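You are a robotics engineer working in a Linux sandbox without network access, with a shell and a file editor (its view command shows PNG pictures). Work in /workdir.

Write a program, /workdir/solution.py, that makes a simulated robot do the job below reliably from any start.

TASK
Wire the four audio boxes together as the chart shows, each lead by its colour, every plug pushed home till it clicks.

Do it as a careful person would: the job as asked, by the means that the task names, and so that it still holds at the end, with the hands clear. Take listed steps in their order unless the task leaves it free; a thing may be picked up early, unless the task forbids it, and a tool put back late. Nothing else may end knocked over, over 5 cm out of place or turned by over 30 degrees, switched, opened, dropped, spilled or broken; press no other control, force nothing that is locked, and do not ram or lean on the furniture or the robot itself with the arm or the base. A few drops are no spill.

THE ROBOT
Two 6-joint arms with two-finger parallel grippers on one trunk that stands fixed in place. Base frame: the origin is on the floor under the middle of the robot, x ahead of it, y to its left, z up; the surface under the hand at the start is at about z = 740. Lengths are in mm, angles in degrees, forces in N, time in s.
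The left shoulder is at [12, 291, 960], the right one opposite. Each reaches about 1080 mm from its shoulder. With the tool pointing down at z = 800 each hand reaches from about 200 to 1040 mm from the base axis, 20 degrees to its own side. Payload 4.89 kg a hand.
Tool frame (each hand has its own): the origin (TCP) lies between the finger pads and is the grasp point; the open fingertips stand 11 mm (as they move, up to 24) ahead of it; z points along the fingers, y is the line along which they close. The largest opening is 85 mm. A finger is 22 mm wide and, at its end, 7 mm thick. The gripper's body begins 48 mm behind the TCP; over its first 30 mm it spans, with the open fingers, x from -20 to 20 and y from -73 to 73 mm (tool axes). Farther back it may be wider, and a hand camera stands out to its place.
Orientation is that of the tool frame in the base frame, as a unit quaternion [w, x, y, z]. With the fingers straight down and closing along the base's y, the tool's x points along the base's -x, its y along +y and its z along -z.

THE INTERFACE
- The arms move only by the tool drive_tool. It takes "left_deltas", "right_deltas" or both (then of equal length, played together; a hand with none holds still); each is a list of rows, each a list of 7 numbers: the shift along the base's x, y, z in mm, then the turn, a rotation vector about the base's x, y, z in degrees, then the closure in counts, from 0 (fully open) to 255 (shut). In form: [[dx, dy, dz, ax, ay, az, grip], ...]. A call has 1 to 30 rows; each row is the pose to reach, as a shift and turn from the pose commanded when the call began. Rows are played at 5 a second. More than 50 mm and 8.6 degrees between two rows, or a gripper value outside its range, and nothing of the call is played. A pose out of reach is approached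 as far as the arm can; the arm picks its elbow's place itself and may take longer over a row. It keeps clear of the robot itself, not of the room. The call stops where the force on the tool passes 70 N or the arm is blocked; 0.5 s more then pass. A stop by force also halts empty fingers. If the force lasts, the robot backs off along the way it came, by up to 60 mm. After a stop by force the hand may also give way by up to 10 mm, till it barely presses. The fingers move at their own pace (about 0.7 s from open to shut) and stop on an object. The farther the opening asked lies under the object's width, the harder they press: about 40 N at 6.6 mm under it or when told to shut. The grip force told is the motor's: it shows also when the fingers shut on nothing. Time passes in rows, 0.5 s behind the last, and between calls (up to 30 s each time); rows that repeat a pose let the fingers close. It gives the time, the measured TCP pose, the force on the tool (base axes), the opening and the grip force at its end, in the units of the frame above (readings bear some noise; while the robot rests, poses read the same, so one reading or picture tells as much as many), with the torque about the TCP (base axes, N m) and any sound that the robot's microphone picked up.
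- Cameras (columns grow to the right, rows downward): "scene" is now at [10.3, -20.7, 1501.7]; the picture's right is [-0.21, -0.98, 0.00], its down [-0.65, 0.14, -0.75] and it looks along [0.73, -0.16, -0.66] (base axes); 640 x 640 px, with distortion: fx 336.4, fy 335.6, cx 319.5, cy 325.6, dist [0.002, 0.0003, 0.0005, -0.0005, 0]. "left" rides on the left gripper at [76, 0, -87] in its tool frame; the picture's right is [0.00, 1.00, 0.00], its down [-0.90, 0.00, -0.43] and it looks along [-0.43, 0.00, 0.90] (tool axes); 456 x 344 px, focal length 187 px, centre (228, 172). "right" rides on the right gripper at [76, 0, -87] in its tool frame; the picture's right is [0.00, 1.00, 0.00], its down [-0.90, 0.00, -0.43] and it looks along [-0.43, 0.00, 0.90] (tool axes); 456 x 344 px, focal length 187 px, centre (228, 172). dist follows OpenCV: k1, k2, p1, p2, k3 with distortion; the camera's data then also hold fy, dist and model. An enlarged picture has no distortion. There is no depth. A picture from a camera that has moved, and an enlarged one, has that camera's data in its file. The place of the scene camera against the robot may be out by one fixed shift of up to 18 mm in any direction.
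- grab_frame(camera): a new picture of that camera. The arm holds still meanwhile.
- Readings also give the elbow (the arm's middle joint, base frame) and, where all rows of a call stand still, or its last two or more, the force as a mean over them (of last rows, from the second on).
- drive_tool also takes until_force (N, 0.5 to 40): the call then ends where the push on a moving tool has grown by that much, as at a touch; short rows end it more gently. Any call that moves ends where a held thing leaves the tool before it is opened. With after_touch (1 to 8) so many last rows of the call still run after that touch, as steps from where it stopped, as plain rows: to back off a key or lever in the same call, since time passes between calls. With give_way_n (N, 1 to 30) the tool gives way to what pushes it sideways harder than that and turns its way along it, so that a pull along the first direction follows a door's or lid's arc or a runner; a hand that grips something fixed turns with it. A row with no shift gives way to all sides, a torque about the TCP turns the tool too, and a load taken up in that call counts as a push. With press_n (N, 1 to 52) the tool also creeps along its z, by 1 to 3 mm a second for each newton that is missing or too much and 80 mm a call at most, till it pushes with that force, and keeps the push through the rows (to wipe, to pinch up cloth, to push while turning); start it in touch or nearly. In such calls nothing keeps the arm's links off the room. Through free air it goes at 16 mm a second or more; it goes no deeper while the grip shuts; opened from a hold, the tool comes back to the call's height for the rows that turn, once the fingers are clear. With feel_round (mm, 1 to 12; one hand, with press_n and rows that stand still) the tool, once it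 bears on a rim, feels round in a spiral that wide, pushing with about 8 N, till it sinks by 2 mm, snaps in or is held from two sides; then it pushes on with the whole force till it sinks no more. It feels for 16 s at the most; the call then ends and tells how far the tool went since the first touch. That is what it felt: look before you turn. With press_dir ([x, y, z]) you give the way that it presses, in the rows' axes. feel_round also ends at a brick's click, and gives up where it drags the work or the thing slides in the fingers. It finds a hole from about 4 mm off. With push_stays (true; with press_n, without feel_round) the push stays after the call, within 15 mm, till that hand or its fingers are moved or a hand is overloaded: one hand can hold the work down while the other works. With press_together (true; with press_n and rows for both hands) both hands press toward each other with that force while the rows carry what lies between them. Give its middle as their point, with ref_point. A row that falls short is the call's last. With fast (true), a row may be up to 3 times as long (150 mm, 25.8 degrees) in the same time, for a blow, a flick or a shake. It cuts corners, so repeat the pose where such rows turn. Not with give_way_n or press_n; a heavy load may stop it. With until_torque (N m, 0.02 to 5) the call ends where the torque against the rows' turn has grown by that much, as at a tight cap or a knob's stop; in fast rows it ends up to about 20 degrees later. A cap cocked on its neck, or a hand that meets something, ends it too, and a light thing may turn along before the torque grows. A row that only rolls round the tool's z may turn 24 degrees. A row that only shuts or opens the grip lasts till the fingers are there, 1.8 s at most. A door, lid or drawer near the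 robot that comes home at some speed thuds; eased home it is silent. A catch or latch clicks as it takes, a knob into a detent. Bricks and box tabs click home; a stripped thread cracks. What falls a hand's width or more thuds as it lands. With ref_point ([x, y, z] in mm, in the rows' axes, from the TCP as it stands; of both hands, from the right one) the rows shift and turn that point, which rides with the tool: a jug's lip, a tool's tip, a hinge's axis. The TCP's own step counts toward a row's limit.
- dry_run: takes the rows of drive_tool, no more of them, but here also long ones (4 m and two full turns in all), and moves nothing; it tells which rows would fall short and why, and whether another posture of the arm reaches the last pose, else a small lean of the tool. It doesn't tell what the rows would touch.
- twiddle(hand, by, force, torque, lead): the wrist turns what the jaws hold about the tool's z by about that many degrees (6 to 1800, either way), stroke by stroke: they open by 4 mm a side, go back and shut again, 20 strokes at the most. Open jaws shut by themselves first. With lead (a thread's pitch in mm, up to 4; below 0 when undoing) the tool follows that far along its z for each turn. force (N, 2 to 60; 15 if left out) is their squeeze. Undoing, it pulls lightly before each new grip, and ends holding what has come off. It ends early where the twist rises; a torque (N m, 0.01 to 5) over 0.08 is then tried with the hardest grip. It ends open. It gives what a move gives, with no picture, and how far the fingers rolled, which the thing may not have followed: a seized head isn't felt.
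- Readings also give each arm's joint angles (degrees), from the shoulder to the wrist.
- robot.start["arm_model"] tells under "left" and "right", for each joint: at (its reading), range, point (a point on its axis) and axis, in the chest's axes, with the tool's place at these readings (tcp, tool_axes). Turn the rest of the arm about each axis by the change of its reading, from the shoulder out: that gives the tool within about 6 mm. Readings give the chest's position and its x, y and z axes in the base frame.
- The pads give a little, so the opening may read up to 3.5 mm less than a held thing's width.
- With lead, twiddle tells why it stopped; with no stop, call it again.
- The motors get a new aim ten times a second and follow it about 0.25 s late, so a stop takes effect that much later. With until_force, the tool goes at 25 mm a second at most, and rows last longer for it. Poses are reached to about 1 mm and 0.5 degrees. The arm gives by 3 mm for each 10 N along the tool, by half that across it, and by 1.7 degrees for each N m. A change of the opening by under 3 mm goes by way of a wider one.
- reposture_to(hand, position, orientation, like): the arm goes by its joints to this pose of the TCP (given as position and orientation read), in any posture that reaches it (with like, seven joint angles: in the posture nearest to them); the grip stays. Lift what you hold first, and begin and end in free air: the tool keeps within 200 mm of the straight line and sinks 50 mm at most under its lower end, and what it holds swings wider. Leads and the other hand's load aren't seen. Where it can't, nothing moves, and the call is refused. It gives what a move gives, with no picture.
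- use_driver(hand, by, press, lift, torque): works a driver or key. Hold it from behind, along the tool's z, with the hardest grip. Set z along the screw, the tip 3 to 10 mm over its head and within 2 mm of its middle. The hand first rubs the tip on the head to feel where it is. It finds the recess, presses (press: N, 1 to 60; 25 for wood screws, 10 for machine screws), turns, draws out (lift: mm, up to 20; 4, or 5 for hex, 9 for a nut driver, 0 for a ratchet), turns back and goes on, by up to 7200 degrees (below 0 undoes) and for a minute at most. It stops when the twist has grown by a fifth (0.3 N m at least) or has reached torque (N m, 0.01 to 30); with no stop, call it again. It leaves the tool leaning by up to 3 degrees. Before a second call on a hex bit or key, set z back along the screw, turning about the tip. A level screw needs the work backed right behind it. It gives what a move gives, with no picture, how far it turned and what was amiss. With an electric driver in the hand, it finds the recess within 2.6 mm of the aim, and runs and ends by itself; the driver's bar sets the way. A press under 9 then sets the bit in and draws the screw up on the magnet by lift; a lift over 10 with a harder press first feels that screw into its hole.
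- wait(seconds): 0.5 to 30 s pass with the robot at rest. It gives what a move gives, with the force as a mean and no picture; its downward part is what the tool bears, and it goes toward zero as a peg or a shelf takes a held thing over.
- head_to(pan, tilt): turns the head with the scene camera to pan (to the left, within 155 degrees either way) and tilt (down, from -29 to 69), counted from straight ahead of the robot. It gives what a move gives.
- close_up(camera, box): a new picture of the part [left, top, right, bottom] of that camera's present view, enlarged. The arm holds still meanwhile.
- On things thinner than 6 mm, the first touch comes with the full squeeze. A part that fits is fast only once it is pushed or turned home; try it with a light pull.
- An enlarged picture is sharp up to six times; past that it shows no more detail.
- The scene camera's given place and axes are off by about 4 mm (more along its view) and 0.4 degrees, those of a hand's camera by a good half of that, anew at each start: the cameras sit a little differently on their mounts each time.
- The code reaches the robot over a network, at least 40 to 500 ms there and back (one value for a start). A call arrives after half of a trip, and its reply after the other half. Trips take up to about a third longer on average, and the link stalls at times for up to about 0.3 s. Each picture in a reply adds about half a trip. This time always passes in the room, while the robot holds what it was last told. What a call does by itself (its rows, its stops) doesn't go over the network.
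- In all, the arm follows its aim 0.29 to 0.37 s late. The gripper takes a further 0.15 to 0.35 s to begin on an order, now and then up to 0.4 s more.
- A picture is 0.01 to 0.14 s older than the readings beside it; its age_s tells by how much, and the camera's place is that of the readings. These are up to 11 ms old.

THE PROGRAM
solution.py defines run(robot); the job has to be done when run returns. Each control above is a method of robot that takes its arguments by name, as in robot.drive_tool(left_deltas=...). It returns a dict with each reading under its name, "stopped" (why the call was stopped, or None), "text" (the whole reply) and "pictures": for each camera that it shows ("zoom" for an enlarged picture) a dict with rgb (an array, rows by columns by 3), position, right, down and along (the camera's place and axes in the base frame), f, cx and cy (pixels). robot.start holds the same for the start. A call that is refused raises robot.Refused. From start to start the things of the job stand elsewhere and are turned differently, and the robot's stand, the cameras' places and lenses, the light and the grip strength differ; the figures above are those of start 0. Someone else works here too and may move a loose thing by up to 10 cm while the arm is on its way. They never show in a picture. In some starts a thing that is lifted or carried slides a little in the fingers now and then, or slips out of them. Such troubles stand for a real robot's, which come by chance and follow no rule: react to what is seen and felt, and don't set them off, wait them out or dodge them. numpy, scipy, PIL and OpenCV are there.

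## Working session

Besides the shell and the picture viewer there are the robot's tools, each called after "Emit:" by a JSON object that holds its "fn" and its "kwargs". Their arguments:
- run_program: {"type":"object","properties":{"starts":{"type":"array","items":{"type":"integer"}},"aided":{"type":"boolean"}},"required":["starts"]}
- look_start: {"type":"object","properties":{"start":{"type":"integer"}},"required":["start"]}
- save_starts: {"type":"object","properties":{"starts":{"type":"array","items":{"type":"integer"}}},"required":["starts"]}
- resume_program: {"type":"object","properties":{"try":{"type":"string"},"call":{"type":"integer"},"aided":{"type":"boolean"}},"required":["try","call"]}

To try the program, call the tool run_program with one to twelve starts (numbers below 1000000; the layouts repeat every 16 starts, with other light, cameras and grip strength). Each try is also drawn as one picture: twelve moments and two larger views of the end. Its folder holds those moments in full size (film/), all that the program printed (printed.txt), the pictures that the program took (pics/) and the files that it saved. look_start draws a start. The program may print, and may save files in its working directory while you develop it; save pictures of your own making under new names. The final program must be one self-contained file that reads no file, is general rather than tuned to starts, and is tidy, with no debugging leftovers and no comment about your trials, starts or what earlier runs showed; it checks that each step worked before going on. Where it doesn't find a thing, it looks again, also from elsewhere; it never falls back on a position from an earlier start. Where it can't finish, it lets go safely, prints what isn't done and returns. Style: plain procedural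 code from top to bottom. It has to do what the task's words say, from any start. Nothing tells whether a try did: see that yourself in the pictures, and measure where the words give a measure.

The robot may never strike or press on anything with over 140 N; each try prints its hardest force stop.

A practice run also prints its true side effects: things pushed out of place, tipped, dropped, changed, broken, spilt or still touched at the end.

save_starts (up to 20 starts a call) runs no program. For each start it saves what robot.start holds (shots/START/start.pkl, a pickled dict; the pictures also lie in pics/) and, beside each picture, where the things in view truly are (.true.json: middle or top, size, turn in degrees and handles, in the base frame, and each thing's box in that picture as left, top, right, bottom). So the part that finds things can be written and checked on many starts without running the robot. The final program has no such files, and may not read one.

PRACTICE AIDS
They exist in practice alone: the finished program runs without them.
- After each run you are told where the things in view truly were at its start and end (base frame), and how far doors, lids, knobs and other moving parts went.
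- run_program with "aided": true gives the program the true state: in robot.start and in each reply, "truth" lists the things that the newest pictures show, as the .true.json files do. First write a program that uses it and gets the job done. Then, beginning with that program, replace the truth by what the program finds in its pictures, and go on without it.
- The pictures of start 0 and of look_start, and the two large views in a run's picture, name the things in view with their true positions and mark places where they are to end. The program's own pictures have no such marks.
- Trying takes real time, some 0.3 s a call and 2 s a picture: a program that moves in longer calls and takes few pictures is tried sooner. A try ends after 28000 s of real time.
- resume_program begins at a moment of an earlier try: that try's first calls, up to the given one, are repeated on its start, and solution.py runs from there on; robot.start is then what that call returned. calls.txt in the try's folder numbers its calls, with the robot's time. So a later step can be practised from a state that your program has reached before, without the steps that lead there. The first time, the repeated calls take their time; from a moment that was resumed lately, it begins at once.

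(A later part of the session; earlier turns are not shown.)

```bash
cd /workdir && cat p_see.py
```

```text
# ---------------------------------------------------------------- looking round

def set_row(job):
    """Fixes the line of the boxes' fronts, from which places on the table are counted."""
    x, y, yaw = job["boxes"]["tone control"]
    job["row"] = (x, y, yaw + np.median([wrap(pose[2] - yaw) for pose in job["boxes"].values()]))


def row_yaw(job):
    return job["row"][2]


def row_point(job, right, out):
    """The table point so far to the right of the tone control's middle and so far in front of the row."""
    x, y, yaw = job["row"]
    return [x, y, job["table"]] + np.multiply.outer(right, heading(yaw - 90)) - np.multiply.outer(out, heading(yaw))


def distance_out(job, place):
    return (row_point(job, 0, 0) - place) @ heading(row_yaw(job))


def distance_right(job, place):
    return (place - row_point(job, 0, 0)) @ heading(row_yaw(job) - 90)


def socket_pose(job, socket):
    """A socket's middle and the way into it."""
    name, number = socket
    pose = job["boxes"][name]
    return socket_places(name, pose, job["table"] + SOCKET_HEIGHT)[number], heading(pose[2])


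def colour_of(socket):
    return BOXES[socket[0]][socket[1]]


def seated_plug(job, socket):
    middle, way = socket_pose(job, socket)
    return {"colour": colour_of(socket), "at": middle - BODY_FRONT * way, "axis": way}


def look(job, camera, middle, zoom):
    """An enlarged picture round a point, with the camera's error taken out as far as it is known."""
    lens, mount = job["lenses"][camera], job["mounts"].get(camera, np.zeros(6))
    if camera != "scene":
        place, axes = pose_of(job, camera)
        lens = dict(lens, p=place + axes @ lens["p"], R=axes @ lens["R"])
    whole = np.array(lens["rgb"].shape[1::-1])
    size = np.round(whole / zoom)
    corner = np.clip(np.round(project(corrected(lens, mount), middle) - size / 2), 0, whole - size)
    reply = job["robot"].close_up(camera=camera, box=[int(edge) for edge in np.r_[corner, corner + size]])
    view = dict(corrected(as_view(reply["pictures"]["zoom"]), mount), cast=job["casts"].get(camera))
    note(job, view, camera)  # dbg
    return view


def row_guesses(view, table):
    """Poses that the tone control may have, from each blue box top that has a green one beside it."""
    x, y = np.meshgrid(np.arange(100, 1400, 4.0), np.arange(-1000, 1000, 4.0))
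    grid = np.dstack([x, y, np.full_like(x, table + BOX_HEIGHT)])
    red, green, blue = np.log(cv2.GaussianBlur(sample(view, grid), (0, 0), 1.0) + 6).transpose(2, 0, 1)
    tops = []
    for mask in ((blue - red > 0.35) & (blue - green > 0.17), (green - red > 0.25) & (green - blue > -0.1)):
        labels, count = ndimage.label(ndimage.binary_opening(mask, iterations=2))
        tops.append([grid[labels == k].mean(0) for k in range(1, count + 1) if 250 < (labels == k).sum() < 2600])
    pairs = sorted(itertools.product(*tops), key=lambda pair: abs(np.linalg.norm(pair[1] - pair[0]) - 190))
    guesses = []
    for blue_top, green_top in pairs[:3]:
        yaw = yaw_of(green_top - blue_top) + 90
        guesses.append(np.r_[(blue_top - BOX_DEPTH / 2 * heading(yaw))[:2], wrap(yaw)])
    return guesses


def locate_box(job, view, name, guess, searches, needed=None):
    """Fits a box at a guess, trying the searches (reach, swing) in turn until enough of its rings agree.
    Gives its pose and the share of each ring that agrees, or None."""
    height = job["table"] + SOCKET_HEIGHT
    taken = [place for other, pose in job["boxes"].items() if other != name
             for place in socket_places(other, pose, height)]
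    needed = needed or sum(0.2 if (name, k) in job["seated"] else 0.45 for k in range(len(BOXES[name])))
    for reach, swing in searches:
        pose = search_box(view, name, guess, height, reach, swing, taken)[0] if reach else guess
        pose, agreed = fit_box(view, name, pose, height)
        if agreed.sum() >= needed:
            return pose, agreed
    return None


def find_boxes(job):
    """Finds the row of boxes with the head camera, turning the head where it must."""
    robot = job["robot"]
    pan, tilt = robot.start["head pan, tilt"]
    for aside in (0, -25, 25, -50, 50):
        if aside:
            robot.head_to(pan=pan + aside, tilt=tilt)
        job["lenses"]["scene"] = as_view(robot.grab_frame(camera="scene")["pictures"]["scene"])
        for guess in row_guesses(job["lenses"]["scene"], job["table"]):
            job["boxes"] = {}
            for name, right in (("tone control", 0), ("headphone amp", 190), ("converter", -180), ("battery", 330)):
                guess = job["boxes"].get("tone control", guess)
                near = guess + right * heading(guess[2] - 90)
                view = look(job, "scene", np.r_[near[:2], job["table"] + SOCKET_HEIGHT], 5)
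                found = locate_box(job, view, name, near, ((50, 18), (130, 35)))
                say(job, "box", name, near.round(), found and (found[0].round(1), found[1].round(1)))  # dbg
                if not found:
                    break
                job["boxes"][name] = found[0]
                if name == "tone control":
                    job["casts"]["scene"] = white_cast(view, name, found[0], job["table"] + SOCKET_HEIGHT)
            else:
                set_row(job)
                return True
    job["boxes"] = {}
    return False


def calibrate_hand(job, hand):
    """Looks at the rings from several sides to learn how a hand's camera sits on its mount.
    Gives the poses of the boxes that it measured, or None."""
    height = job["table"] + SOCKET_HEIGHT
    middle = (socket_pose(job, ("tone control", 4))[0] + socket_pose(job, ("headphone amp", 0))[0]) / 2
    sightings, boxes, casts, sides, waypoints = [], {}, [], set(), [overhead(job, hand, middle)]
    for aside, pitch, ahead in ((0, 45, 0.15), (30, 40, 0.3), (10, 22, 0.55), (-10, 58, 0.0), (-30, 40, 0.3)):
        axes = tool_axes(row_yaw(job) + aside, pitch)
        for distance in range(170, 320, 10):
            place = middle - axes @ (HAND_CAMERA + distance * unit([-ahead, 0, 1]))
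            if place[2] > job["table"] + 95 and stretch(job, hand, place, axes) < 795:
                break
        if not in_reach(job, hand, waypoints + [(place, axes)]):
            continue
        drive(job, hand, waypoints + [(place, axes)], opening=24, rest=2)
        waypoints = []
        for name in ("tone control", "headphone amp"):
            guess = boxes.get(name, job["boxes"][name])
            view = look(job, hand, 0.8 * np.r_[guess[:2], height] + 0.2 * middle, distance / 85)
            pose = search_box(view, name, guess, height, 12 if name in boxes else 45, 6)[0]
            pose, agreed = fit_box(view, name, pose, height)
            say(job, "  calview", aside, pitch, distance, name[:4], agreed.round(1))  # dbg
            if (agreed > 0.5).sum() >= 2 and agreed.mean() > 0.45:
                boxes[name] = pose
                sides.add(aside)
                sightings.append((view, name, *ring_rays(view, name, pose, height)))
                if any(share > 0.5 and colour == "white" for share, colour in zip(agreed, BOXES[name])):
                    casts.append(white_cast(view, name, pose, height))
    if len(sides) < 2 or not casts:
        return None
    mount, fitted, poses, error = fit_mount(sightings, boxes, height, 2.5, (0.1 if job["mounts"] else 2.0, 5.0))
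    say(job, "cal", hand, mount.round(2), round(fitted, 2), {n[:4]: p.round(1) for n, p in poses.items()}, round(error, 2), len(sightings), np.median(casts, 0).round(2))  # dbg
    if error > 0.3:
        return None
    job["mounts"][hand], job["casts"][hand], job["table"] = mount, np.median(casts, 0), fitted - SOCKET_HEIGHT
    return poses


def calibrate_head(job, measured):
    """Learns the head camera's error from boxes that a hand's camera has measured."""
    height, sightings = job["table"] + SOCKET_HEIGHT, []
    for name in measured:
        view = look(job, "scene", np.r_[job["boxes"][name][:2], height], 6)
        found = locate_box(job, view, name, job["boxes"][name], ((8, 3),))
        if found:
            sightings.append((view, name, *ring_rays(view, name, found[0], height)))
    if not sightings:
        return
    mount, _, _, error = fit_mount(sightings, measured, height, 10.0, (0.02, 0.02))
    say(job, "cal scene", mount.round(2), round(error, 2))  # dbg
    if error > 0.5:
        return
    job["mounts"]["scene"] = mount
    shift = np.mean([measured[name] - job["boxes"][name] for name in measured], axis=0)
    job["boxes"] = {name: measured.get(name, pose + shift) for name, pose in job["boxes"].items()}
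    set_row(job)


def is_loose(job, view, plug):
    """Whether a plug that a picture shows is another than the seated ones."""
    seated = [seated_plug(job, socket)["at"] for socket in job["seated"] if colour_of(socket) == plug["colour"]]
    return all(np.linalg.norm(np.cross(plug["at"] - middle, unit(middle - view["p"]))) > 9 for middle in seated)


def loose_plugs(job, view):
    """The plugs that a picture shows on the table by the boxes."""
    grid = row_point(job, *np.meshgrid(np.arange(-350, 520.0), np.arange(-30, 320.0)))
    allowed = np.ones(grid.shape[:2], bool)
    for name, pose in job["boxes"].items():
        local = (grid - [pose[0], pose[1], 0]) @ turn(UP, pose[2])
        half = (len(BOXES[name]) - 1) * SOCKET_STEP / 2 + BOX_MARGIN
        allowed &= (local[..., 0] < -4) | (local[..., 0] > BOX_DEPTH) | (np.abs(local[..., 1]) > half)
    return likeliest(job, [plug for plug in find_plugs(view, grid, allowed, job["table"]) if is_loose(job, view, plug)])


def likeliest(job, plugs):
    """The best of these plugs, each once, and of each colour no more than are still loose."""
    kept = []
    for plug in sorted(plugs, key=lambda p: -p["score"]):
        colours = [colour_of(socket) for socket in job["seated"]] + [other["colour"] for other in kept]
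        if colours.count(plug["colour"]) < 4 and all(np.linalg.norm(plug["at"] - other["at"]) > 11 for other in kept
                                                     if other["colour"] == plug["colour"]):
            kept.append(plug)
    return kept


def shows_home(job, view, socket):
    """Whether the picture shows a plug of the socket's colour standing right against it."""
    home, offsets = seated_plug(job, socket), np.arange(-30.0, 0.0)
    middles = home["at"] + np.outer(offsets, home["axis"])
    scores = plug_scores(view, home["colour"], middles, [yaw_of(home["axis"])])
    plug = fit_plug(view, dict(home, at=middles[scores.argmax()]), np.array([4, 0.5, 0.2, 1, 1]))
    say(job, "   gap", socket[0][:4], socket[1], round((home["at"] - plug["at"]) @ home["axis"], 1), round(scores.max(), 1), round(plug["fit"], 1), quiet=True) if len(job["seated"]) == 12 else 0  # dbg
    return scores.max() > 1.0 and plug["fit"] > 0.45 and (home["at"] - plug["at"]) @ home["axis"] < 2.0


def survey(job):
    """Parks the hands and looks over the table: places the boxes anew, notes sockets that have come empty,
    and gives a picture of the table and the loose plugs."""
    park(job)
    views = [look(job, "scene", row_point(job, 80, 130), 2.8)]
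    views += [look(job, "scene", row_point(job, right, 95), 5.5) for right in (-150, 80, 310)]
    job["doubtful"] = set()
    for name, pose in job["boxes"].items():
        middle = np.r_[pose[:2], job["table"] + SOCKET_HEIGHT]
        view = min(views[1:], key=lambda v: abs(project(v, middle)[0] - v["rgb"].shape[1] / 2))
        found = locate_box(job, view, name, pose, ((0, 0), (30, 10)))
        if not found and any((name, k) not in job["seated"] for k in range(len(BOXES[name]))):
            found = locate_box(job, look(job, "scene", middle, 4.5), name, pose, ((30, 10), (130, 35)))
        say(job, "  ", name[:4], found and ((found[0] - pose).round(1), found[1].round(1)), quiet=True)  # dbg
        if found:
            job["boxes"][name] = found[0]
            job["seated"] -= {(name, k) for k in np.flatnonzero(found[1] > 0.85)}
        job["doubtful"] |= {socket for socket in job["seated"] - job["pressed"]
                            if socket[0] == name and not shows_home(job, view, socket)}
    job["doubtful"] and say(job, "  doubtful", job["doubtful"])  # dbg
    view = merged(views, row_point(job, -400, -60), row_yaw(job), (970, 430))
    return view, loose_plugs(job, view)
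```

```bash
cd /workdir && cat p_plug.py p_arm.py
```

```text
# ---------------------------------------------------------------- plugs and cords

def ramp(value, low, high):
    return np.clip((value - low) / (high - low), 0.0, 1.0)


def paint_layers(view):
    """Soft masks of the picture, judged against the wood nearby: white, red, yellow, black, and any grey."""
    if "layers" not in view:
        logs = np.log(cv2.GaussianBlur(view["rgb"], (0, 0), 0.6) + 4)
        warm, gold = logs[..., 0] - logs[..., 1] - view["cast"][0], logs[..., 1] - logs[..., 2] - view["cast"][1]
        bright = logs[..., 1] > max(np.log(50), np.percentile(logs[..., 1], 85) - 0.6)
        wooden = (bright & (warm + gold > 0.14) & (warm < 0.4) & (gold < 0.6)).astype(np.float32)
        weight = cv2.blur(wooden, (71, 71)) + 0.02

        def nearby(image):
            usual = np.median(image[wooden > 0] if wooden.any() else image)
            return (cv2.blur(np.float32(image * wooden), (71, 71)) + 0.02 * usual) / weight

        level = logs[..., 1] - nearby(logs[..., 1])
        tint = (warm + gold) / np.clip(nearby(warm + gold), 0.18, 0.4)
        grey = ramp(tint, 0.6, 0.35) * ramp(warm + gold, -0.4, -0.25)
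        view["layers"] = np.dstack([
            grey * ramp(level, -0.45, -0.2),
            ramp(warm - 0.5 * np.maximum(gold - 0.2, 0), 0.4, 0.7) * ramp(level + warm, -1.0, -0.7),
            ramp(gold - nearby(gold), 0.25, 0.5) * ramp(warm, 0.5, 0.35) * ramp(level, -0.9, -0.6),
            ramp(level + np.maximum(warm, 0), -0.6, -1.0),
            grey]).astype(np.float32)
    return view["layers"]


def paints_at(view, points):
    return sample(view, points, paint_layers(view))


def merged(views, corner, yaw, size):
    """Joins pictures from one eye into a picture of the table as from above, the later ones over the earlier.
    It begins at a corner, has the heading yaw upward and spans size (mm)."""
    eye, scale = views[0]["p"], 1.5
    axes = np.column_stack([heading(yaw - 90), -heading(yaw), -UP])
    offset = (corner - eye) @ axes
    right, down = np.meshgrid(*[(np.arange(int(side * scale)) + 0.5) / scale for side in size])
    points = corner + right[..., None] * axes[:, 0] + down[..., None] * axes[:, 1]
    layers = np.zeros(right.shape + (5,), np.float32)
    for view in views:
        seen = in_view(view, points, 2)
        layers[seen] = paints_at(view, points[seen])
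    return {"rgb": layers, "layers": layers, "p": eye, "R": axes, "f": scale * offset[2], "fy": scale * offset[2],
            "cx": -scale * offset[0], "cy": -scale * offset[1], "dist": None}


def without(view, plug, cord):
    """The view with one plug and its cord wiped out, so that only other things are left."""
    own, radius = COLOURS.index(plug["colour"]), PLUGS[plug["colour"]]["radius"]
    layers = paint_layers(view).copy()
    side = unit(np.cross(UP, plug["axis"]))
    angles = np.radians(np.arange(0, 360, 15))[:, None]
    ring = np.cos(angles) * side + np.sin(angles) * np.cross(plug["axis"], side)
    tip = BODY_FRONT + PLUGS[plug["colour"]]["pin"]
    for ends, width, wiped in (((BODY_RIM - 3.5, BODY_FRONT + 1), radius + 1.3, [own, 3]),
                               ((PLUG_TAIL - 2, BODY_RIM), 5.2, [own, 3]), ((BODY_FRONT, tip + 2), 4.6, [0, 3])):
        points = np.vstack([plug["at"] + end * plug["axis"] + width * ring for end in ends])
        mask = np.zeros(layers.shape[:2], np.uint8)
        cv2.fillConvexPoly(mask, cv2.convexHull(project(view, points).astype(np.int32)), 1)
        layers[..., wiped] *= 1 - mask[..., None]
    thickness = int(7.5 * view["f"] / ((cord[0] - view["p"]) @ view["R"][:, 2]))
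    mask = cv2.polylines(np.zeros_like(mask), [project(view, cord).astype(np.int32)], False, 1, thickness)
    layers[..., [own, 3]] *= 1 - mask[..., None]
    return dict(view, layers=layers)


def showing(paints, layer):
    """The share of a patch that shows a layer, counting in part what a cord of another colour hides."""
    hidden = paints[..., [other for other in range(3) if other != layer]].sum(-1)
    return np.minimum(paints[..., layer] + 0.75 * hidden, np.minimum(1.8 * paints[..., layer], 1.0))


def plug_scores(view, colour, middles, yaws):
    """How well a level plug fits the pictures for each middle and heading (about 2 at best)."""
    radius, own = PLUGS[colour]["radius"], COLOURS.index(colour)
    sight = unit(view["p"] - middles.mean(0))
    axes = np.array([heading(yaw) for yaw in yaws])
    sides = np.cross(axes, sight)
    sides /= np.linalg.norm(sides, axis=1)[:, None]
    fronts = np.cross(sides, axes)

    def mean(along, across, lift):
        spots = np.array([(a, b) for a in along for b in across])
        offsets = spots[:, 0, None] * axes[:, None] + spots[:, 1, None] * sides[:, None] + lift * fronts[:, None]
        return paints_at(view, middles[:, None, None] + offsets).mean(2)

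    body = showing(mean((-11, -6, 0, 6, 11), (2 - radius, 0, radius - 2), 2.0), own)
    flanks = mean((-9, 0, 9), (-radius - 3, radius + 3), 0.0)[..., own]
    relief = mean((-18, -20, -21.5), (-1, 1), 2.0)[..., 3]
    cord = mean((-27, -30), (0,), 0.0)[..., own]
    pin = mean((21, 23), (-1, 1), 1.0)
    shoulders = mean((21, 24), (-radius, radius), 0.0)[..., own]
    metal = pin[..., 4] - (0 if colour == "white" else pin[..., own])
    return body * (1.0 + 0.7 * relief + 0.15 * cord + 0.2 * metal) - 0.4 * flanks - 0.3 * shoulders


def best_plug(view, colour, near, reach, yaws):
    """The plug that fits best within reach of a place: its colour, middle, axis and score."""
    for step, span in ((2.0, reach), (0.7, 2.1)):
        dx, dy = np.meshgrid(*[np.arange(-span, span + 0.01, step)] * 2)
        middles = near + np.column_stack([dx.ravel(), dy.ravel(), np.zeros(dx.size)])
        scores = plug_scores(view, colour, middles, yaws)
        i, j = np.unravel_index(scores.argmax(), scores.shape)
        near, yaws, yaw = middles[i], yaws[j] + np.arange(-8, 8.1, 2), yaws[j]
    return {"colour": colour, "at": near, "axis": heading(yaw), "score": float(scores.max())}


def find_plugs(view, grid, allowed, table):
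    """The plugs that lie on a millimetre grid of table points."""
    disc = cv2.getStructuringElement(cv2.MORPH_ELLIPSE, (11, 11)).astype(np.float32)
    paints = paints_at(view, grid * [1, 1, 0] + (table + 6.5) * UP)
    on_wood = cv2.blur(paints.max(2), (51, 51)) < 0.72
    plugs = []
    for own, colour in enumerate(COLOURS):
        points = grid * [1, 1, 0] + (table + PLUGS[colour]["radius"]) * UP
        solid = cv2.filter2D(np.ascontiguousarray(paints[..., own]), -1, disc / disc.sum())
        sparse = cv2.blur(solid, (51, 51)) < 0.45
        solid = np.where(allowed & sparse & on_wood & (solid > 0.7), cv2.GaussianBlur(solid, (0, 0), 4), 0)
        for _ in range(20):
            spot = np.unravel_index(solid.argmax(), solid.shape)
            if solid[spot] == 0:
                break
            plug = best_plug(view, colour, points[spot], 10, np.arange(0, 360, 10.0))
            cv2.circle(solid, spot[::-1], 9, 0, -1)
            if plug["score"] > 1.25:
                plugs.append(plug)
                offsets = points - plug["at"]
                solid[(np.abs(offsets @ plug["axis"]) < 18) & (np.abs(offsets @ np.cross(UP, plug["axis"])) < 9)] = 0
    return plugs


def tail_on_table(view, plug, table):
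    """Where a plug's cord begins and its heading (radians), as it shows against the table."""
    line = plug["at"] + np.outer([PLUG_TAIL, PLUG_TAIL - 10], plug["axis"]) - view["p"]
    line = view["p"] + line * ((table + 4 - view["p"][2]) / line[:, 2:])
    return line[0], np.radians(yaw_of(line[1] - line[0]))


def cord_ends(view, start, table):
    """Follows the cord from a plug. Gives the places at which it may end, with their headings and costs."""
    own, length, step = COLOURS.index(start["colour"]), PLUGS[start["colour"]]["cord"], 4.0
    place, angle = tail_on_table(view, start, table)
    places, angles, costs, ends = place[None], np.array([angle]), np.zeros(1), []
    bends = np.radians([-27, -17, -9, -4, 0, 4, 9, 17, 27])
    for count in range(1, int((length + 50) / step)):
        angles = (angles[:, None] + bends).ravel()
        moves = step * np.column_stack([np.cos(angles), np.sin(angles), np.zeros(len(angles))])
        places = np.repeat(places, len(bends), 0) + moves
        paints = paints_at(view, places[:, None] - moves[:, None] * np.array([0, 0.5])[:, None]).mean(1)
        missing = np.clip(1 - 1.4 * paints[:, own] - 0.6 * np.delete(paints[:, :3], own, 1).max(1), 0, 1)
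        costs = (costs[:, None] + 2.0 * bends ** 2).ravel() + missing
        order = np.argsort(costs)
        cells = np.round(np.column_stack([places[order, :2] / 2, np.degrees(angles[order]) % 360 / 12]))
        keep = order[np.sort(np.unique(cells @ [1e6, 1e2, 1], return_index=True)[1])[:500]]
        places, angles, costs = places[keep], angles[keep], costs[keep]
        ends.append((places, angles, costs + max(abs(count * step - length) - 25, 0) / 4))
    return [np.concatenate(column) for column in zip(*ends)]


def end_cost(view, ends, plug, table):
    """How badly a plug fits as the far end of a followed cord (30 at most)."""
    places, angles, costs = ends
    tail, way = tail_on_table(view, plug, table)
    return min((costs + np.linalg.norm(places - tail, axis=1) / 4 + 3 * (1 + np.cos(angles - way))).min(), 30)


def plugs_at_ends(view, ends, colour, table):
    """The plugs that fit best at the likeliest ends of a followed cord, however little of them shows."""
    places, angles, costs = ends
    middles = places - PLUG_TAIL * np.column_stack([np.cos(angles), np.sin(angles), np.zeros(len(angles))])
    middles[:, 2] = table + PLUGS[colour]["radius"]
    yaws, totals = np.round(np.degrees(angles) / 15) % 24 * 15, np.full(len(costs), np.inf)
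    likely = costs < costs.min() + 10
    for yaw in np.unique(yaws[likely]):
        chosen = likely & (yaws == yaw)
        totals[chosen] = costs[chosen] - 8 * plug_scores(view, colour, middles[chosen], [yaw])[:, 0]
    plugs = []
    while len(plugs) < 3 and totals.min() < np.inf:
        best = totals.argmin()
        plugs.append(best_plug(view, colour, middles[best], 4, yaws[best] + np.arange(-10, 11, 5)))
        totals[np.linalg.norm(middles - middles[best], axis=1) < 15] = np.inf
    return plugs


def outline_circles(colour):
    """A plug's outline as seen from behind, as circles round its axis. For each: its place along the axis,
    its radius, the outline's normal there (degrees from the axis in the picture) and the layer inside."""
    radius, own = PLUGS[colour]["radius"], COLOURS.index(colour)
    front = [(BODY_FRONT - 0.5, radius - 0.1, angle, own) for angle in (3, 9, 16, 24, 33, 43, 54)]
    flank = [(along, radius, 88, own) for along in np.linspace(BODY_RIM, BODY_FRONT - 2, 7)]
    rear = [(BODY_RIM, radius, angle, own) for angle in (97, 104, 111, 118)]
    relief = [(RELIEF[0], RELIEF[1], angle, 3) for angle in (6, 20, 40, 65)]
    cone = [(RELIEF[0] + t * (RELIEF[2] - RELIEF[0]), RELIEF[1] + t * (RELIEF[3] - RELIEF[1]), 98, 3)
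            for t in (0.4, 0.65, 0.9)]
    half = np.array(front + flank + rear + relief + cone)
    return np.vstack([half, half * [1, 1, -1, 1]])


def outline_pixels(view, plug, circles, normals):
    """The outermost pixel of each circle along its normal."""
    side = unit(np.cross(UP, plug["axis"]))
    angles = np.radians(np.arange(0, 360, 3))[:, None]
    out = np.cos(angles) * side + np.sin(angles) * np.cross(plug["axis"], side)
    pixels = project(view, plug["at"] + circles[:, 0, None, None] * plug["axis"] + circles[:, 1, None, None] * out)
    return pixels[np.arange(len(circles)), (pixels * normals[:, None]).sum(2).argmax(1)]


def outline_edges(view, plug, circles, reach):
    """The picture's edges within reach (mm) of a plug's outline: pixels, outward normals, which were found."""
    ahead = np.diff(project(view, [plug["at"], plug["at"] + plug["axis"]]), axis=0)[0]
    angles = np.radians(yaw_of(ahead) + circles[:, 2])
    normals = np.column_stack([np.cos(angles), np.sin(angles)])
    pixels = outline_pixels(view, plug, circles, normals)
    scale = view["f"] / ((plug["at"] - view["p"]) @ view["R"][:, 2])
    depths = np.arange(-reach - 1.2, reach + 1.21, 0.05)
    lines = (pixels[:, None] + normals[:, None] * (depths * scale)[:, None] - 0.5).astype(np.float32)
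    shades = cv2.remap(cv2.GaussianBlur(view["rgb"], (0, 0), 0.7), lines, None, cv2.INTER_CUBIC)
    paint = cv2.remap(paint_layers(view), lines, None, cv2.INTER_LINEAR)
    paint = ndimage.uniform_filter1d(paint[np.arange(len(circles)), :, circles[:, 3].astype(int)], 15, axis=1)
    slope = np.linalg.norm(shades[:, 28:-20] - shades[:, 20:-28], axis=2)
    slope = ndimage.gaussian_filter1d(slope, 1.5, axis=1)
    strength = slope * (0.15 + paint[:, 8:-40]) * (1.3 - paint[:, 40:-8])
    strength[slope < ndimage.maximum_filter1d(slope, 7, axis=1)] = 0
    strength[:, [0, -1]] = 0
    found = pixels + normals * (depths[24:-24][strength.argmax(1)] * scale)[:, None]
    return found, normals, (strength.max(1) > 5) / scale


def fit_plug(view, guess, trust, held=False):
    """Fits a plug's outline to a picture. trust: the guess's spread ahead, sideways, up (mm) and in
    heading and tilt (degrees). Gives the plug, with the share of its outline that agrees as "fit"."""
    side = unit(np.cross(UP, guess["axis"]))
    frame = np.array([guess["axis"], side, np.cross(guess["axis"], side)])
    circles = outline_circles(guess["colour"])
    if held:
        circles = circles[(np.abs(circles[:, 2]) < 80) | (circles[:, 3] == 3)]

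    def posed(x):
        return dict(guess, at=guess["at"] + x[:3] @ frame, axis=unit(np.r_[1, np.tan(np.radians(x[3:]))] @ frame))

    x = np.zeros(5)
    for reach in (3.0, 1.8, 1.0, 0.6):
        found, normals, to_mm = outline_edges(view, posed(x), circles, reach)

        def misfit(y):
            return ((outline_pixels(view, posed(y), circles, normals) - found) * normals).sum(1) * to_mm

        def weighed(y):
            errors = misfit(y) / (0.3 * reach)
            return np.r_[np.sign(errors) * np.sqrt(np.log1p(errors ** 2)), y / trust]

        x = least_squares(weighed, x, max_nfev=25).x
    return dict(posed(x), fit=float(((to_mm > 0) & (np.abs(misfit(x)) < 0.3)).mean()))


# ---------------------------------------------------------------- arms

def pose_in(reply, hand):
    w, x, y, z = reply[hand + "_orientation"]
    return np.array(reply[hand + "_position"], float), Rotation.from_quat([x, y, z, w]).as_matrix()


def pose_of(job, hand):
    return pose_in(job["now"], hand)


def poses_along(start, waypoints, step):
    """Poses a row apart on straight lines through the waypoints (place, axes and maybe a step of its own)."""
    poses = [start]
    for place, axes, *own_step in waypoints:
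        last_place, last_axes = poses[-1]
        swing = Rotation.from_matrix(axes @ last_axes.T).as_rotvec()
        count = int(max(np.linalg.norm(place - last_place) / min(own_step + [step]),
                        np.degrees(np.linalg.norm(swing)) / 8)) + 1
        for share in np.arange(1, count + 1) / count:
            poses.append((last_place + share * (place - last_place),
                          Rotation.from_rotvec(share * swing).as_matrix() @ last_axes))
    return poses[1:]


def as_rows(start, poses, grip):
    return [(place - start[0]).tolist() + Rotation.from_matrix(axes @ start[1].T).as_rotvec(degrees=True).tolist()
            + [grip] for place, axes in poses]


def drive(job, hand, waypoints, step=48.0, opening=None, rest=1, **options):
    """Moves a hand through the waypoints. Tells whether it went all the way."""
    if opening is not None:
        job["grip"][hand] = round(255 * (1 - opening / 85))
    start = pose_of(job, hand)
    poses = poses_along(start, waypoints, step)
    poses += poses[-1:] * rest
    for first in range(0, len(poses), 30):
        rows = as_rows(start, poses[first:first + 30], job["grip"][hand])
        job["now"] = job["robot"].drive_tool(**{hand + "_deltas": rows}, **options)
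        job["clicked"] |= "snap" in job["now"]["text"] or "click" in str(job["now"].get("heard"))
        if job["now"]["stopped"]:
            say(job, "   stop:", job["now"]["stopped"][11:90], options)  # dbg
            return False
        start = poses[:first + 30][-1]
        if np.linalg.norm(pose_of(job, hand)[0] - start[0]) > 12 and "press_n" not in options: say(job, "   off", (pose_of(job, hand)[0] - start[0]).round(), job["now"]["text"][:300].split("clock")[0])  # dbg
    return True


def nudge(job, hand, shift, **options):
    place, axes = pose_of(job, hand)
    return drive(job, hand, [(place + shift, axes)], **options)


def ease_to(job, hand, *places):
    """Shifts a hand from place to place among the leads. Tells whether it got there without a snag."""
    return drive(job, hand, [(place, pose_of(job, hand)[1]) for place in places], step=8, rest=0, until_force=SNAG)


def set_fingers(job, hand, opening):
    """Opens or shuts the fingers where the hand is, and gives the width that they come to."""
    nudge(job, hand, np.zeros(3), opening=opening, rest=2 if opening else 3)
    return job["now"][hand + "_grip_width"]


def usable_hands(job):
    return [hand for hand in PARKED if hand in job["mounts"]]


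def shoulder_of(job, hand):
    return np.add(job["robot"].start["chest position"], job["robot"].start["arm_model"][hand]["point"][0])


def stretch(job, hand, place, axes):
    """How far the arm's first wrist joint is from its shoulder at this pose; about 815 is a straight arm."""
    side = 1 if hand == "right" else -1
    wrist = place - 242 * axes[:, 2] - shoulder_of(job, hand)
    across = heading(yaw_of(wrist) + 90 - side * np.degrees(np.arcsin(min(134 / np.hypot(*wrist[:2]), 1))))
    return float(np.linalg.norm(wrist - 100 * unit(np.cross(axes[:, 2], across)) - 134 * side * across))


def nearest_hand(job, place):
    return min(usable_hands(job), key=lambda hand: stretch(job, hand, place, tool_axes(row_yaw(job), 22)))


def within_reach(job, hand, place, axes):
    """The pose, drawn toward the hand's shoulder as far as needed to leave the arm a little bent."""
    toward = heading(yaw_of(shoulder_of(job, hand) - place))
    for _ in range(30):
        if stretch(job, hand, place, axes) > 790:
            place = place + 10 * toward
    return place, axes


def overhead(job, hand, place):
    """A pose high over the leads near a place, well clear of the boxes and the chart."""
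    place = place - heading(row_yaw(job)) * max(110 - distance_out(job, place), 0)
    return within_reach(job, hand, np.r_[place[:2], job["table"] + 230], tool_axes(row_yaw(job), 20))


def park(job):
    """Takes the empty hands up and out of the head camera's way."""
    for hand, parked in 3 * list(PARKED.items()):
        place = pose_of(job, hand)[0]
        if np.linalg.norm(place - parked) > 20 and hand not in job["caught"]:
            low = job["boxes"] and place[2] < job["table"] + 180
            drive(job, hand, ([overhead(job, hand, place)] if low else []) + [(parked, tool_axes(0, 0))], rest=0)


def slacken(job, hand, least):
    """Goes a little the way that a cord pulls the hand, where it pulls with more than the least force."""
    job["now"] = job["robot"].wait(seconds=0.5)
    pull = np.multiply(job["now"][hand + "_force"], [1, 1, 0])
    say(job, "   pull", job["now"][hand + "_force"]) if np.linalg.norm(pull) > least else 0  # dbg
    if np.linalg.norm(pull) > least:
        way = unit(pull + 0.5 * heading(row_yaw(job)) * (distance_out(job, pose_of(job, hand)[0]) > 50))
        nudge(job, hand, 14 * way, step=5, rest=0, until_force=6)


def shake_off(job, hand, aside):
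    """Backs a hand out of a cord that is wedged in its fingers, opening them wide where there is room."""
    for _ in range(2):
        place, axes = pose_of(job, hand)
        if room_for_hand(job, place, axes, 85) > 0:
            set_fingers(job, hand, 85)
        ease_to(job, hand, place + 25 * heading(yaw_of(axes[:, 1]) + 90 + aside))


def let_go(job, hand, opening=23):
    """Opens the fingers a little and lifts them out of the leads. A cord that comes up with them is given slack
    or shaken off; a hand that stays caught is left where it is."""
    set_fingers(job, hand, opening)
    slacken(job, hand, 2.0)
    low, axes = pose_of(job, hand)
    waypoints = [(low - 15 * axes[:, 2], axes)]
    for aside in (None, 0, None, 70, None, -70, None, 180, None, 0, None):
        place = waypoints[0][0] if waypoints else pose_of(job, hand)[0]
        waypoints.append(within_reach(job, hand, np.r_[place[:2], job["table"] + 200], axes))
        if drive(job, hand, waypoints, step=10, rest=2, until_force=2.5) \
                and np.linalg.norm(job["now"][hand + "_force"]) < 4:
            return
        job["robot"].close_up(camera=hand, box=[57, 86, 399, 344])  # dbg
        waypoints = []
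        if aside is None:
            slacken(job, hand, 0.0)
        nudge(job, hand, -UP * np.clip(pose_of(job, hand)[0][2] - low[2] - 5, 0, 15), step=8)
        if aside is not None:
            shake_off(job, hand, aside)
    job["caught"].add(hand)


def in_reach(job, hand, poses):
    rows = as_rows(pose_of(job, hand), poses, job["grip"][hand])
    try:
        text = job["robot"].dry_run(**{hand + "_deltas": rows})["text"]
        "fall short" in text and say(job, "   refused", text[:170])  # dbg
        return "fall short" not in text
    except job["robot"].Refused:
        return False


def room_for_hand(job, place, axes, opening, own=None):
    """The least distance from the gripper and its camera to the boxes and to the seated plugs with their tails."""
    half = opening / 2
    profile = np.array([[-69, 20, 65], [-48, 20, half + 42], [-27, 16, half + 31], [-15, 16, half + 24],
                        [-6, 13, half + 19], [4, 11, half + 14], [12, 11, half + 7.5], [FINGERTIP, 11, half + 7.5]])
    points = [[a * x, b * y, z] for z, x, y in profile for a in (-1, 1) for b in (-1, 0, 1)]
    points += [HAND_CAMERA + [x, y, 12] for x in (-20, 20) for y in (-22, 22)]
    points = place + np.array(points) @ axes.T
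    room = 99.0
    for name, pose in job["boxes"].items():
        local = (points - [pose[0], pose[1], job["table"]]) @ turn(UP, pose[2]) - [BOX_DEPTH / 2, 0, 0]
        size = [BOX_DEPTH / 2, (len(BOXES[name]) - 1) * SOCKET_STEP / 2 + BOX_MARGIN, BOX_HEIGHT]
        room = min(room, (np.abs(local) - size).max(1).min())
    out = np.arange(0, 56, 3.0)
    for socket in job["seated"] - {own}:
        middle, way = socket_pose(job, socket)
        x, y, z = ((middle - np.outer(out, way) - place) @ axes).T
        gaps = np.max([np.abs(x) - np.interp(z, profile[:, 0], profile[:, 1]), z - FINGERTIP,
                       np.abs(y) - np.interp(z, profile[:, 0], profile[:, 2])], axis=0)
        room = min(room, (gaps - np.interp(out, (28, 32, 38), (7, 4, 2.5))).min())
    return float(room)
```

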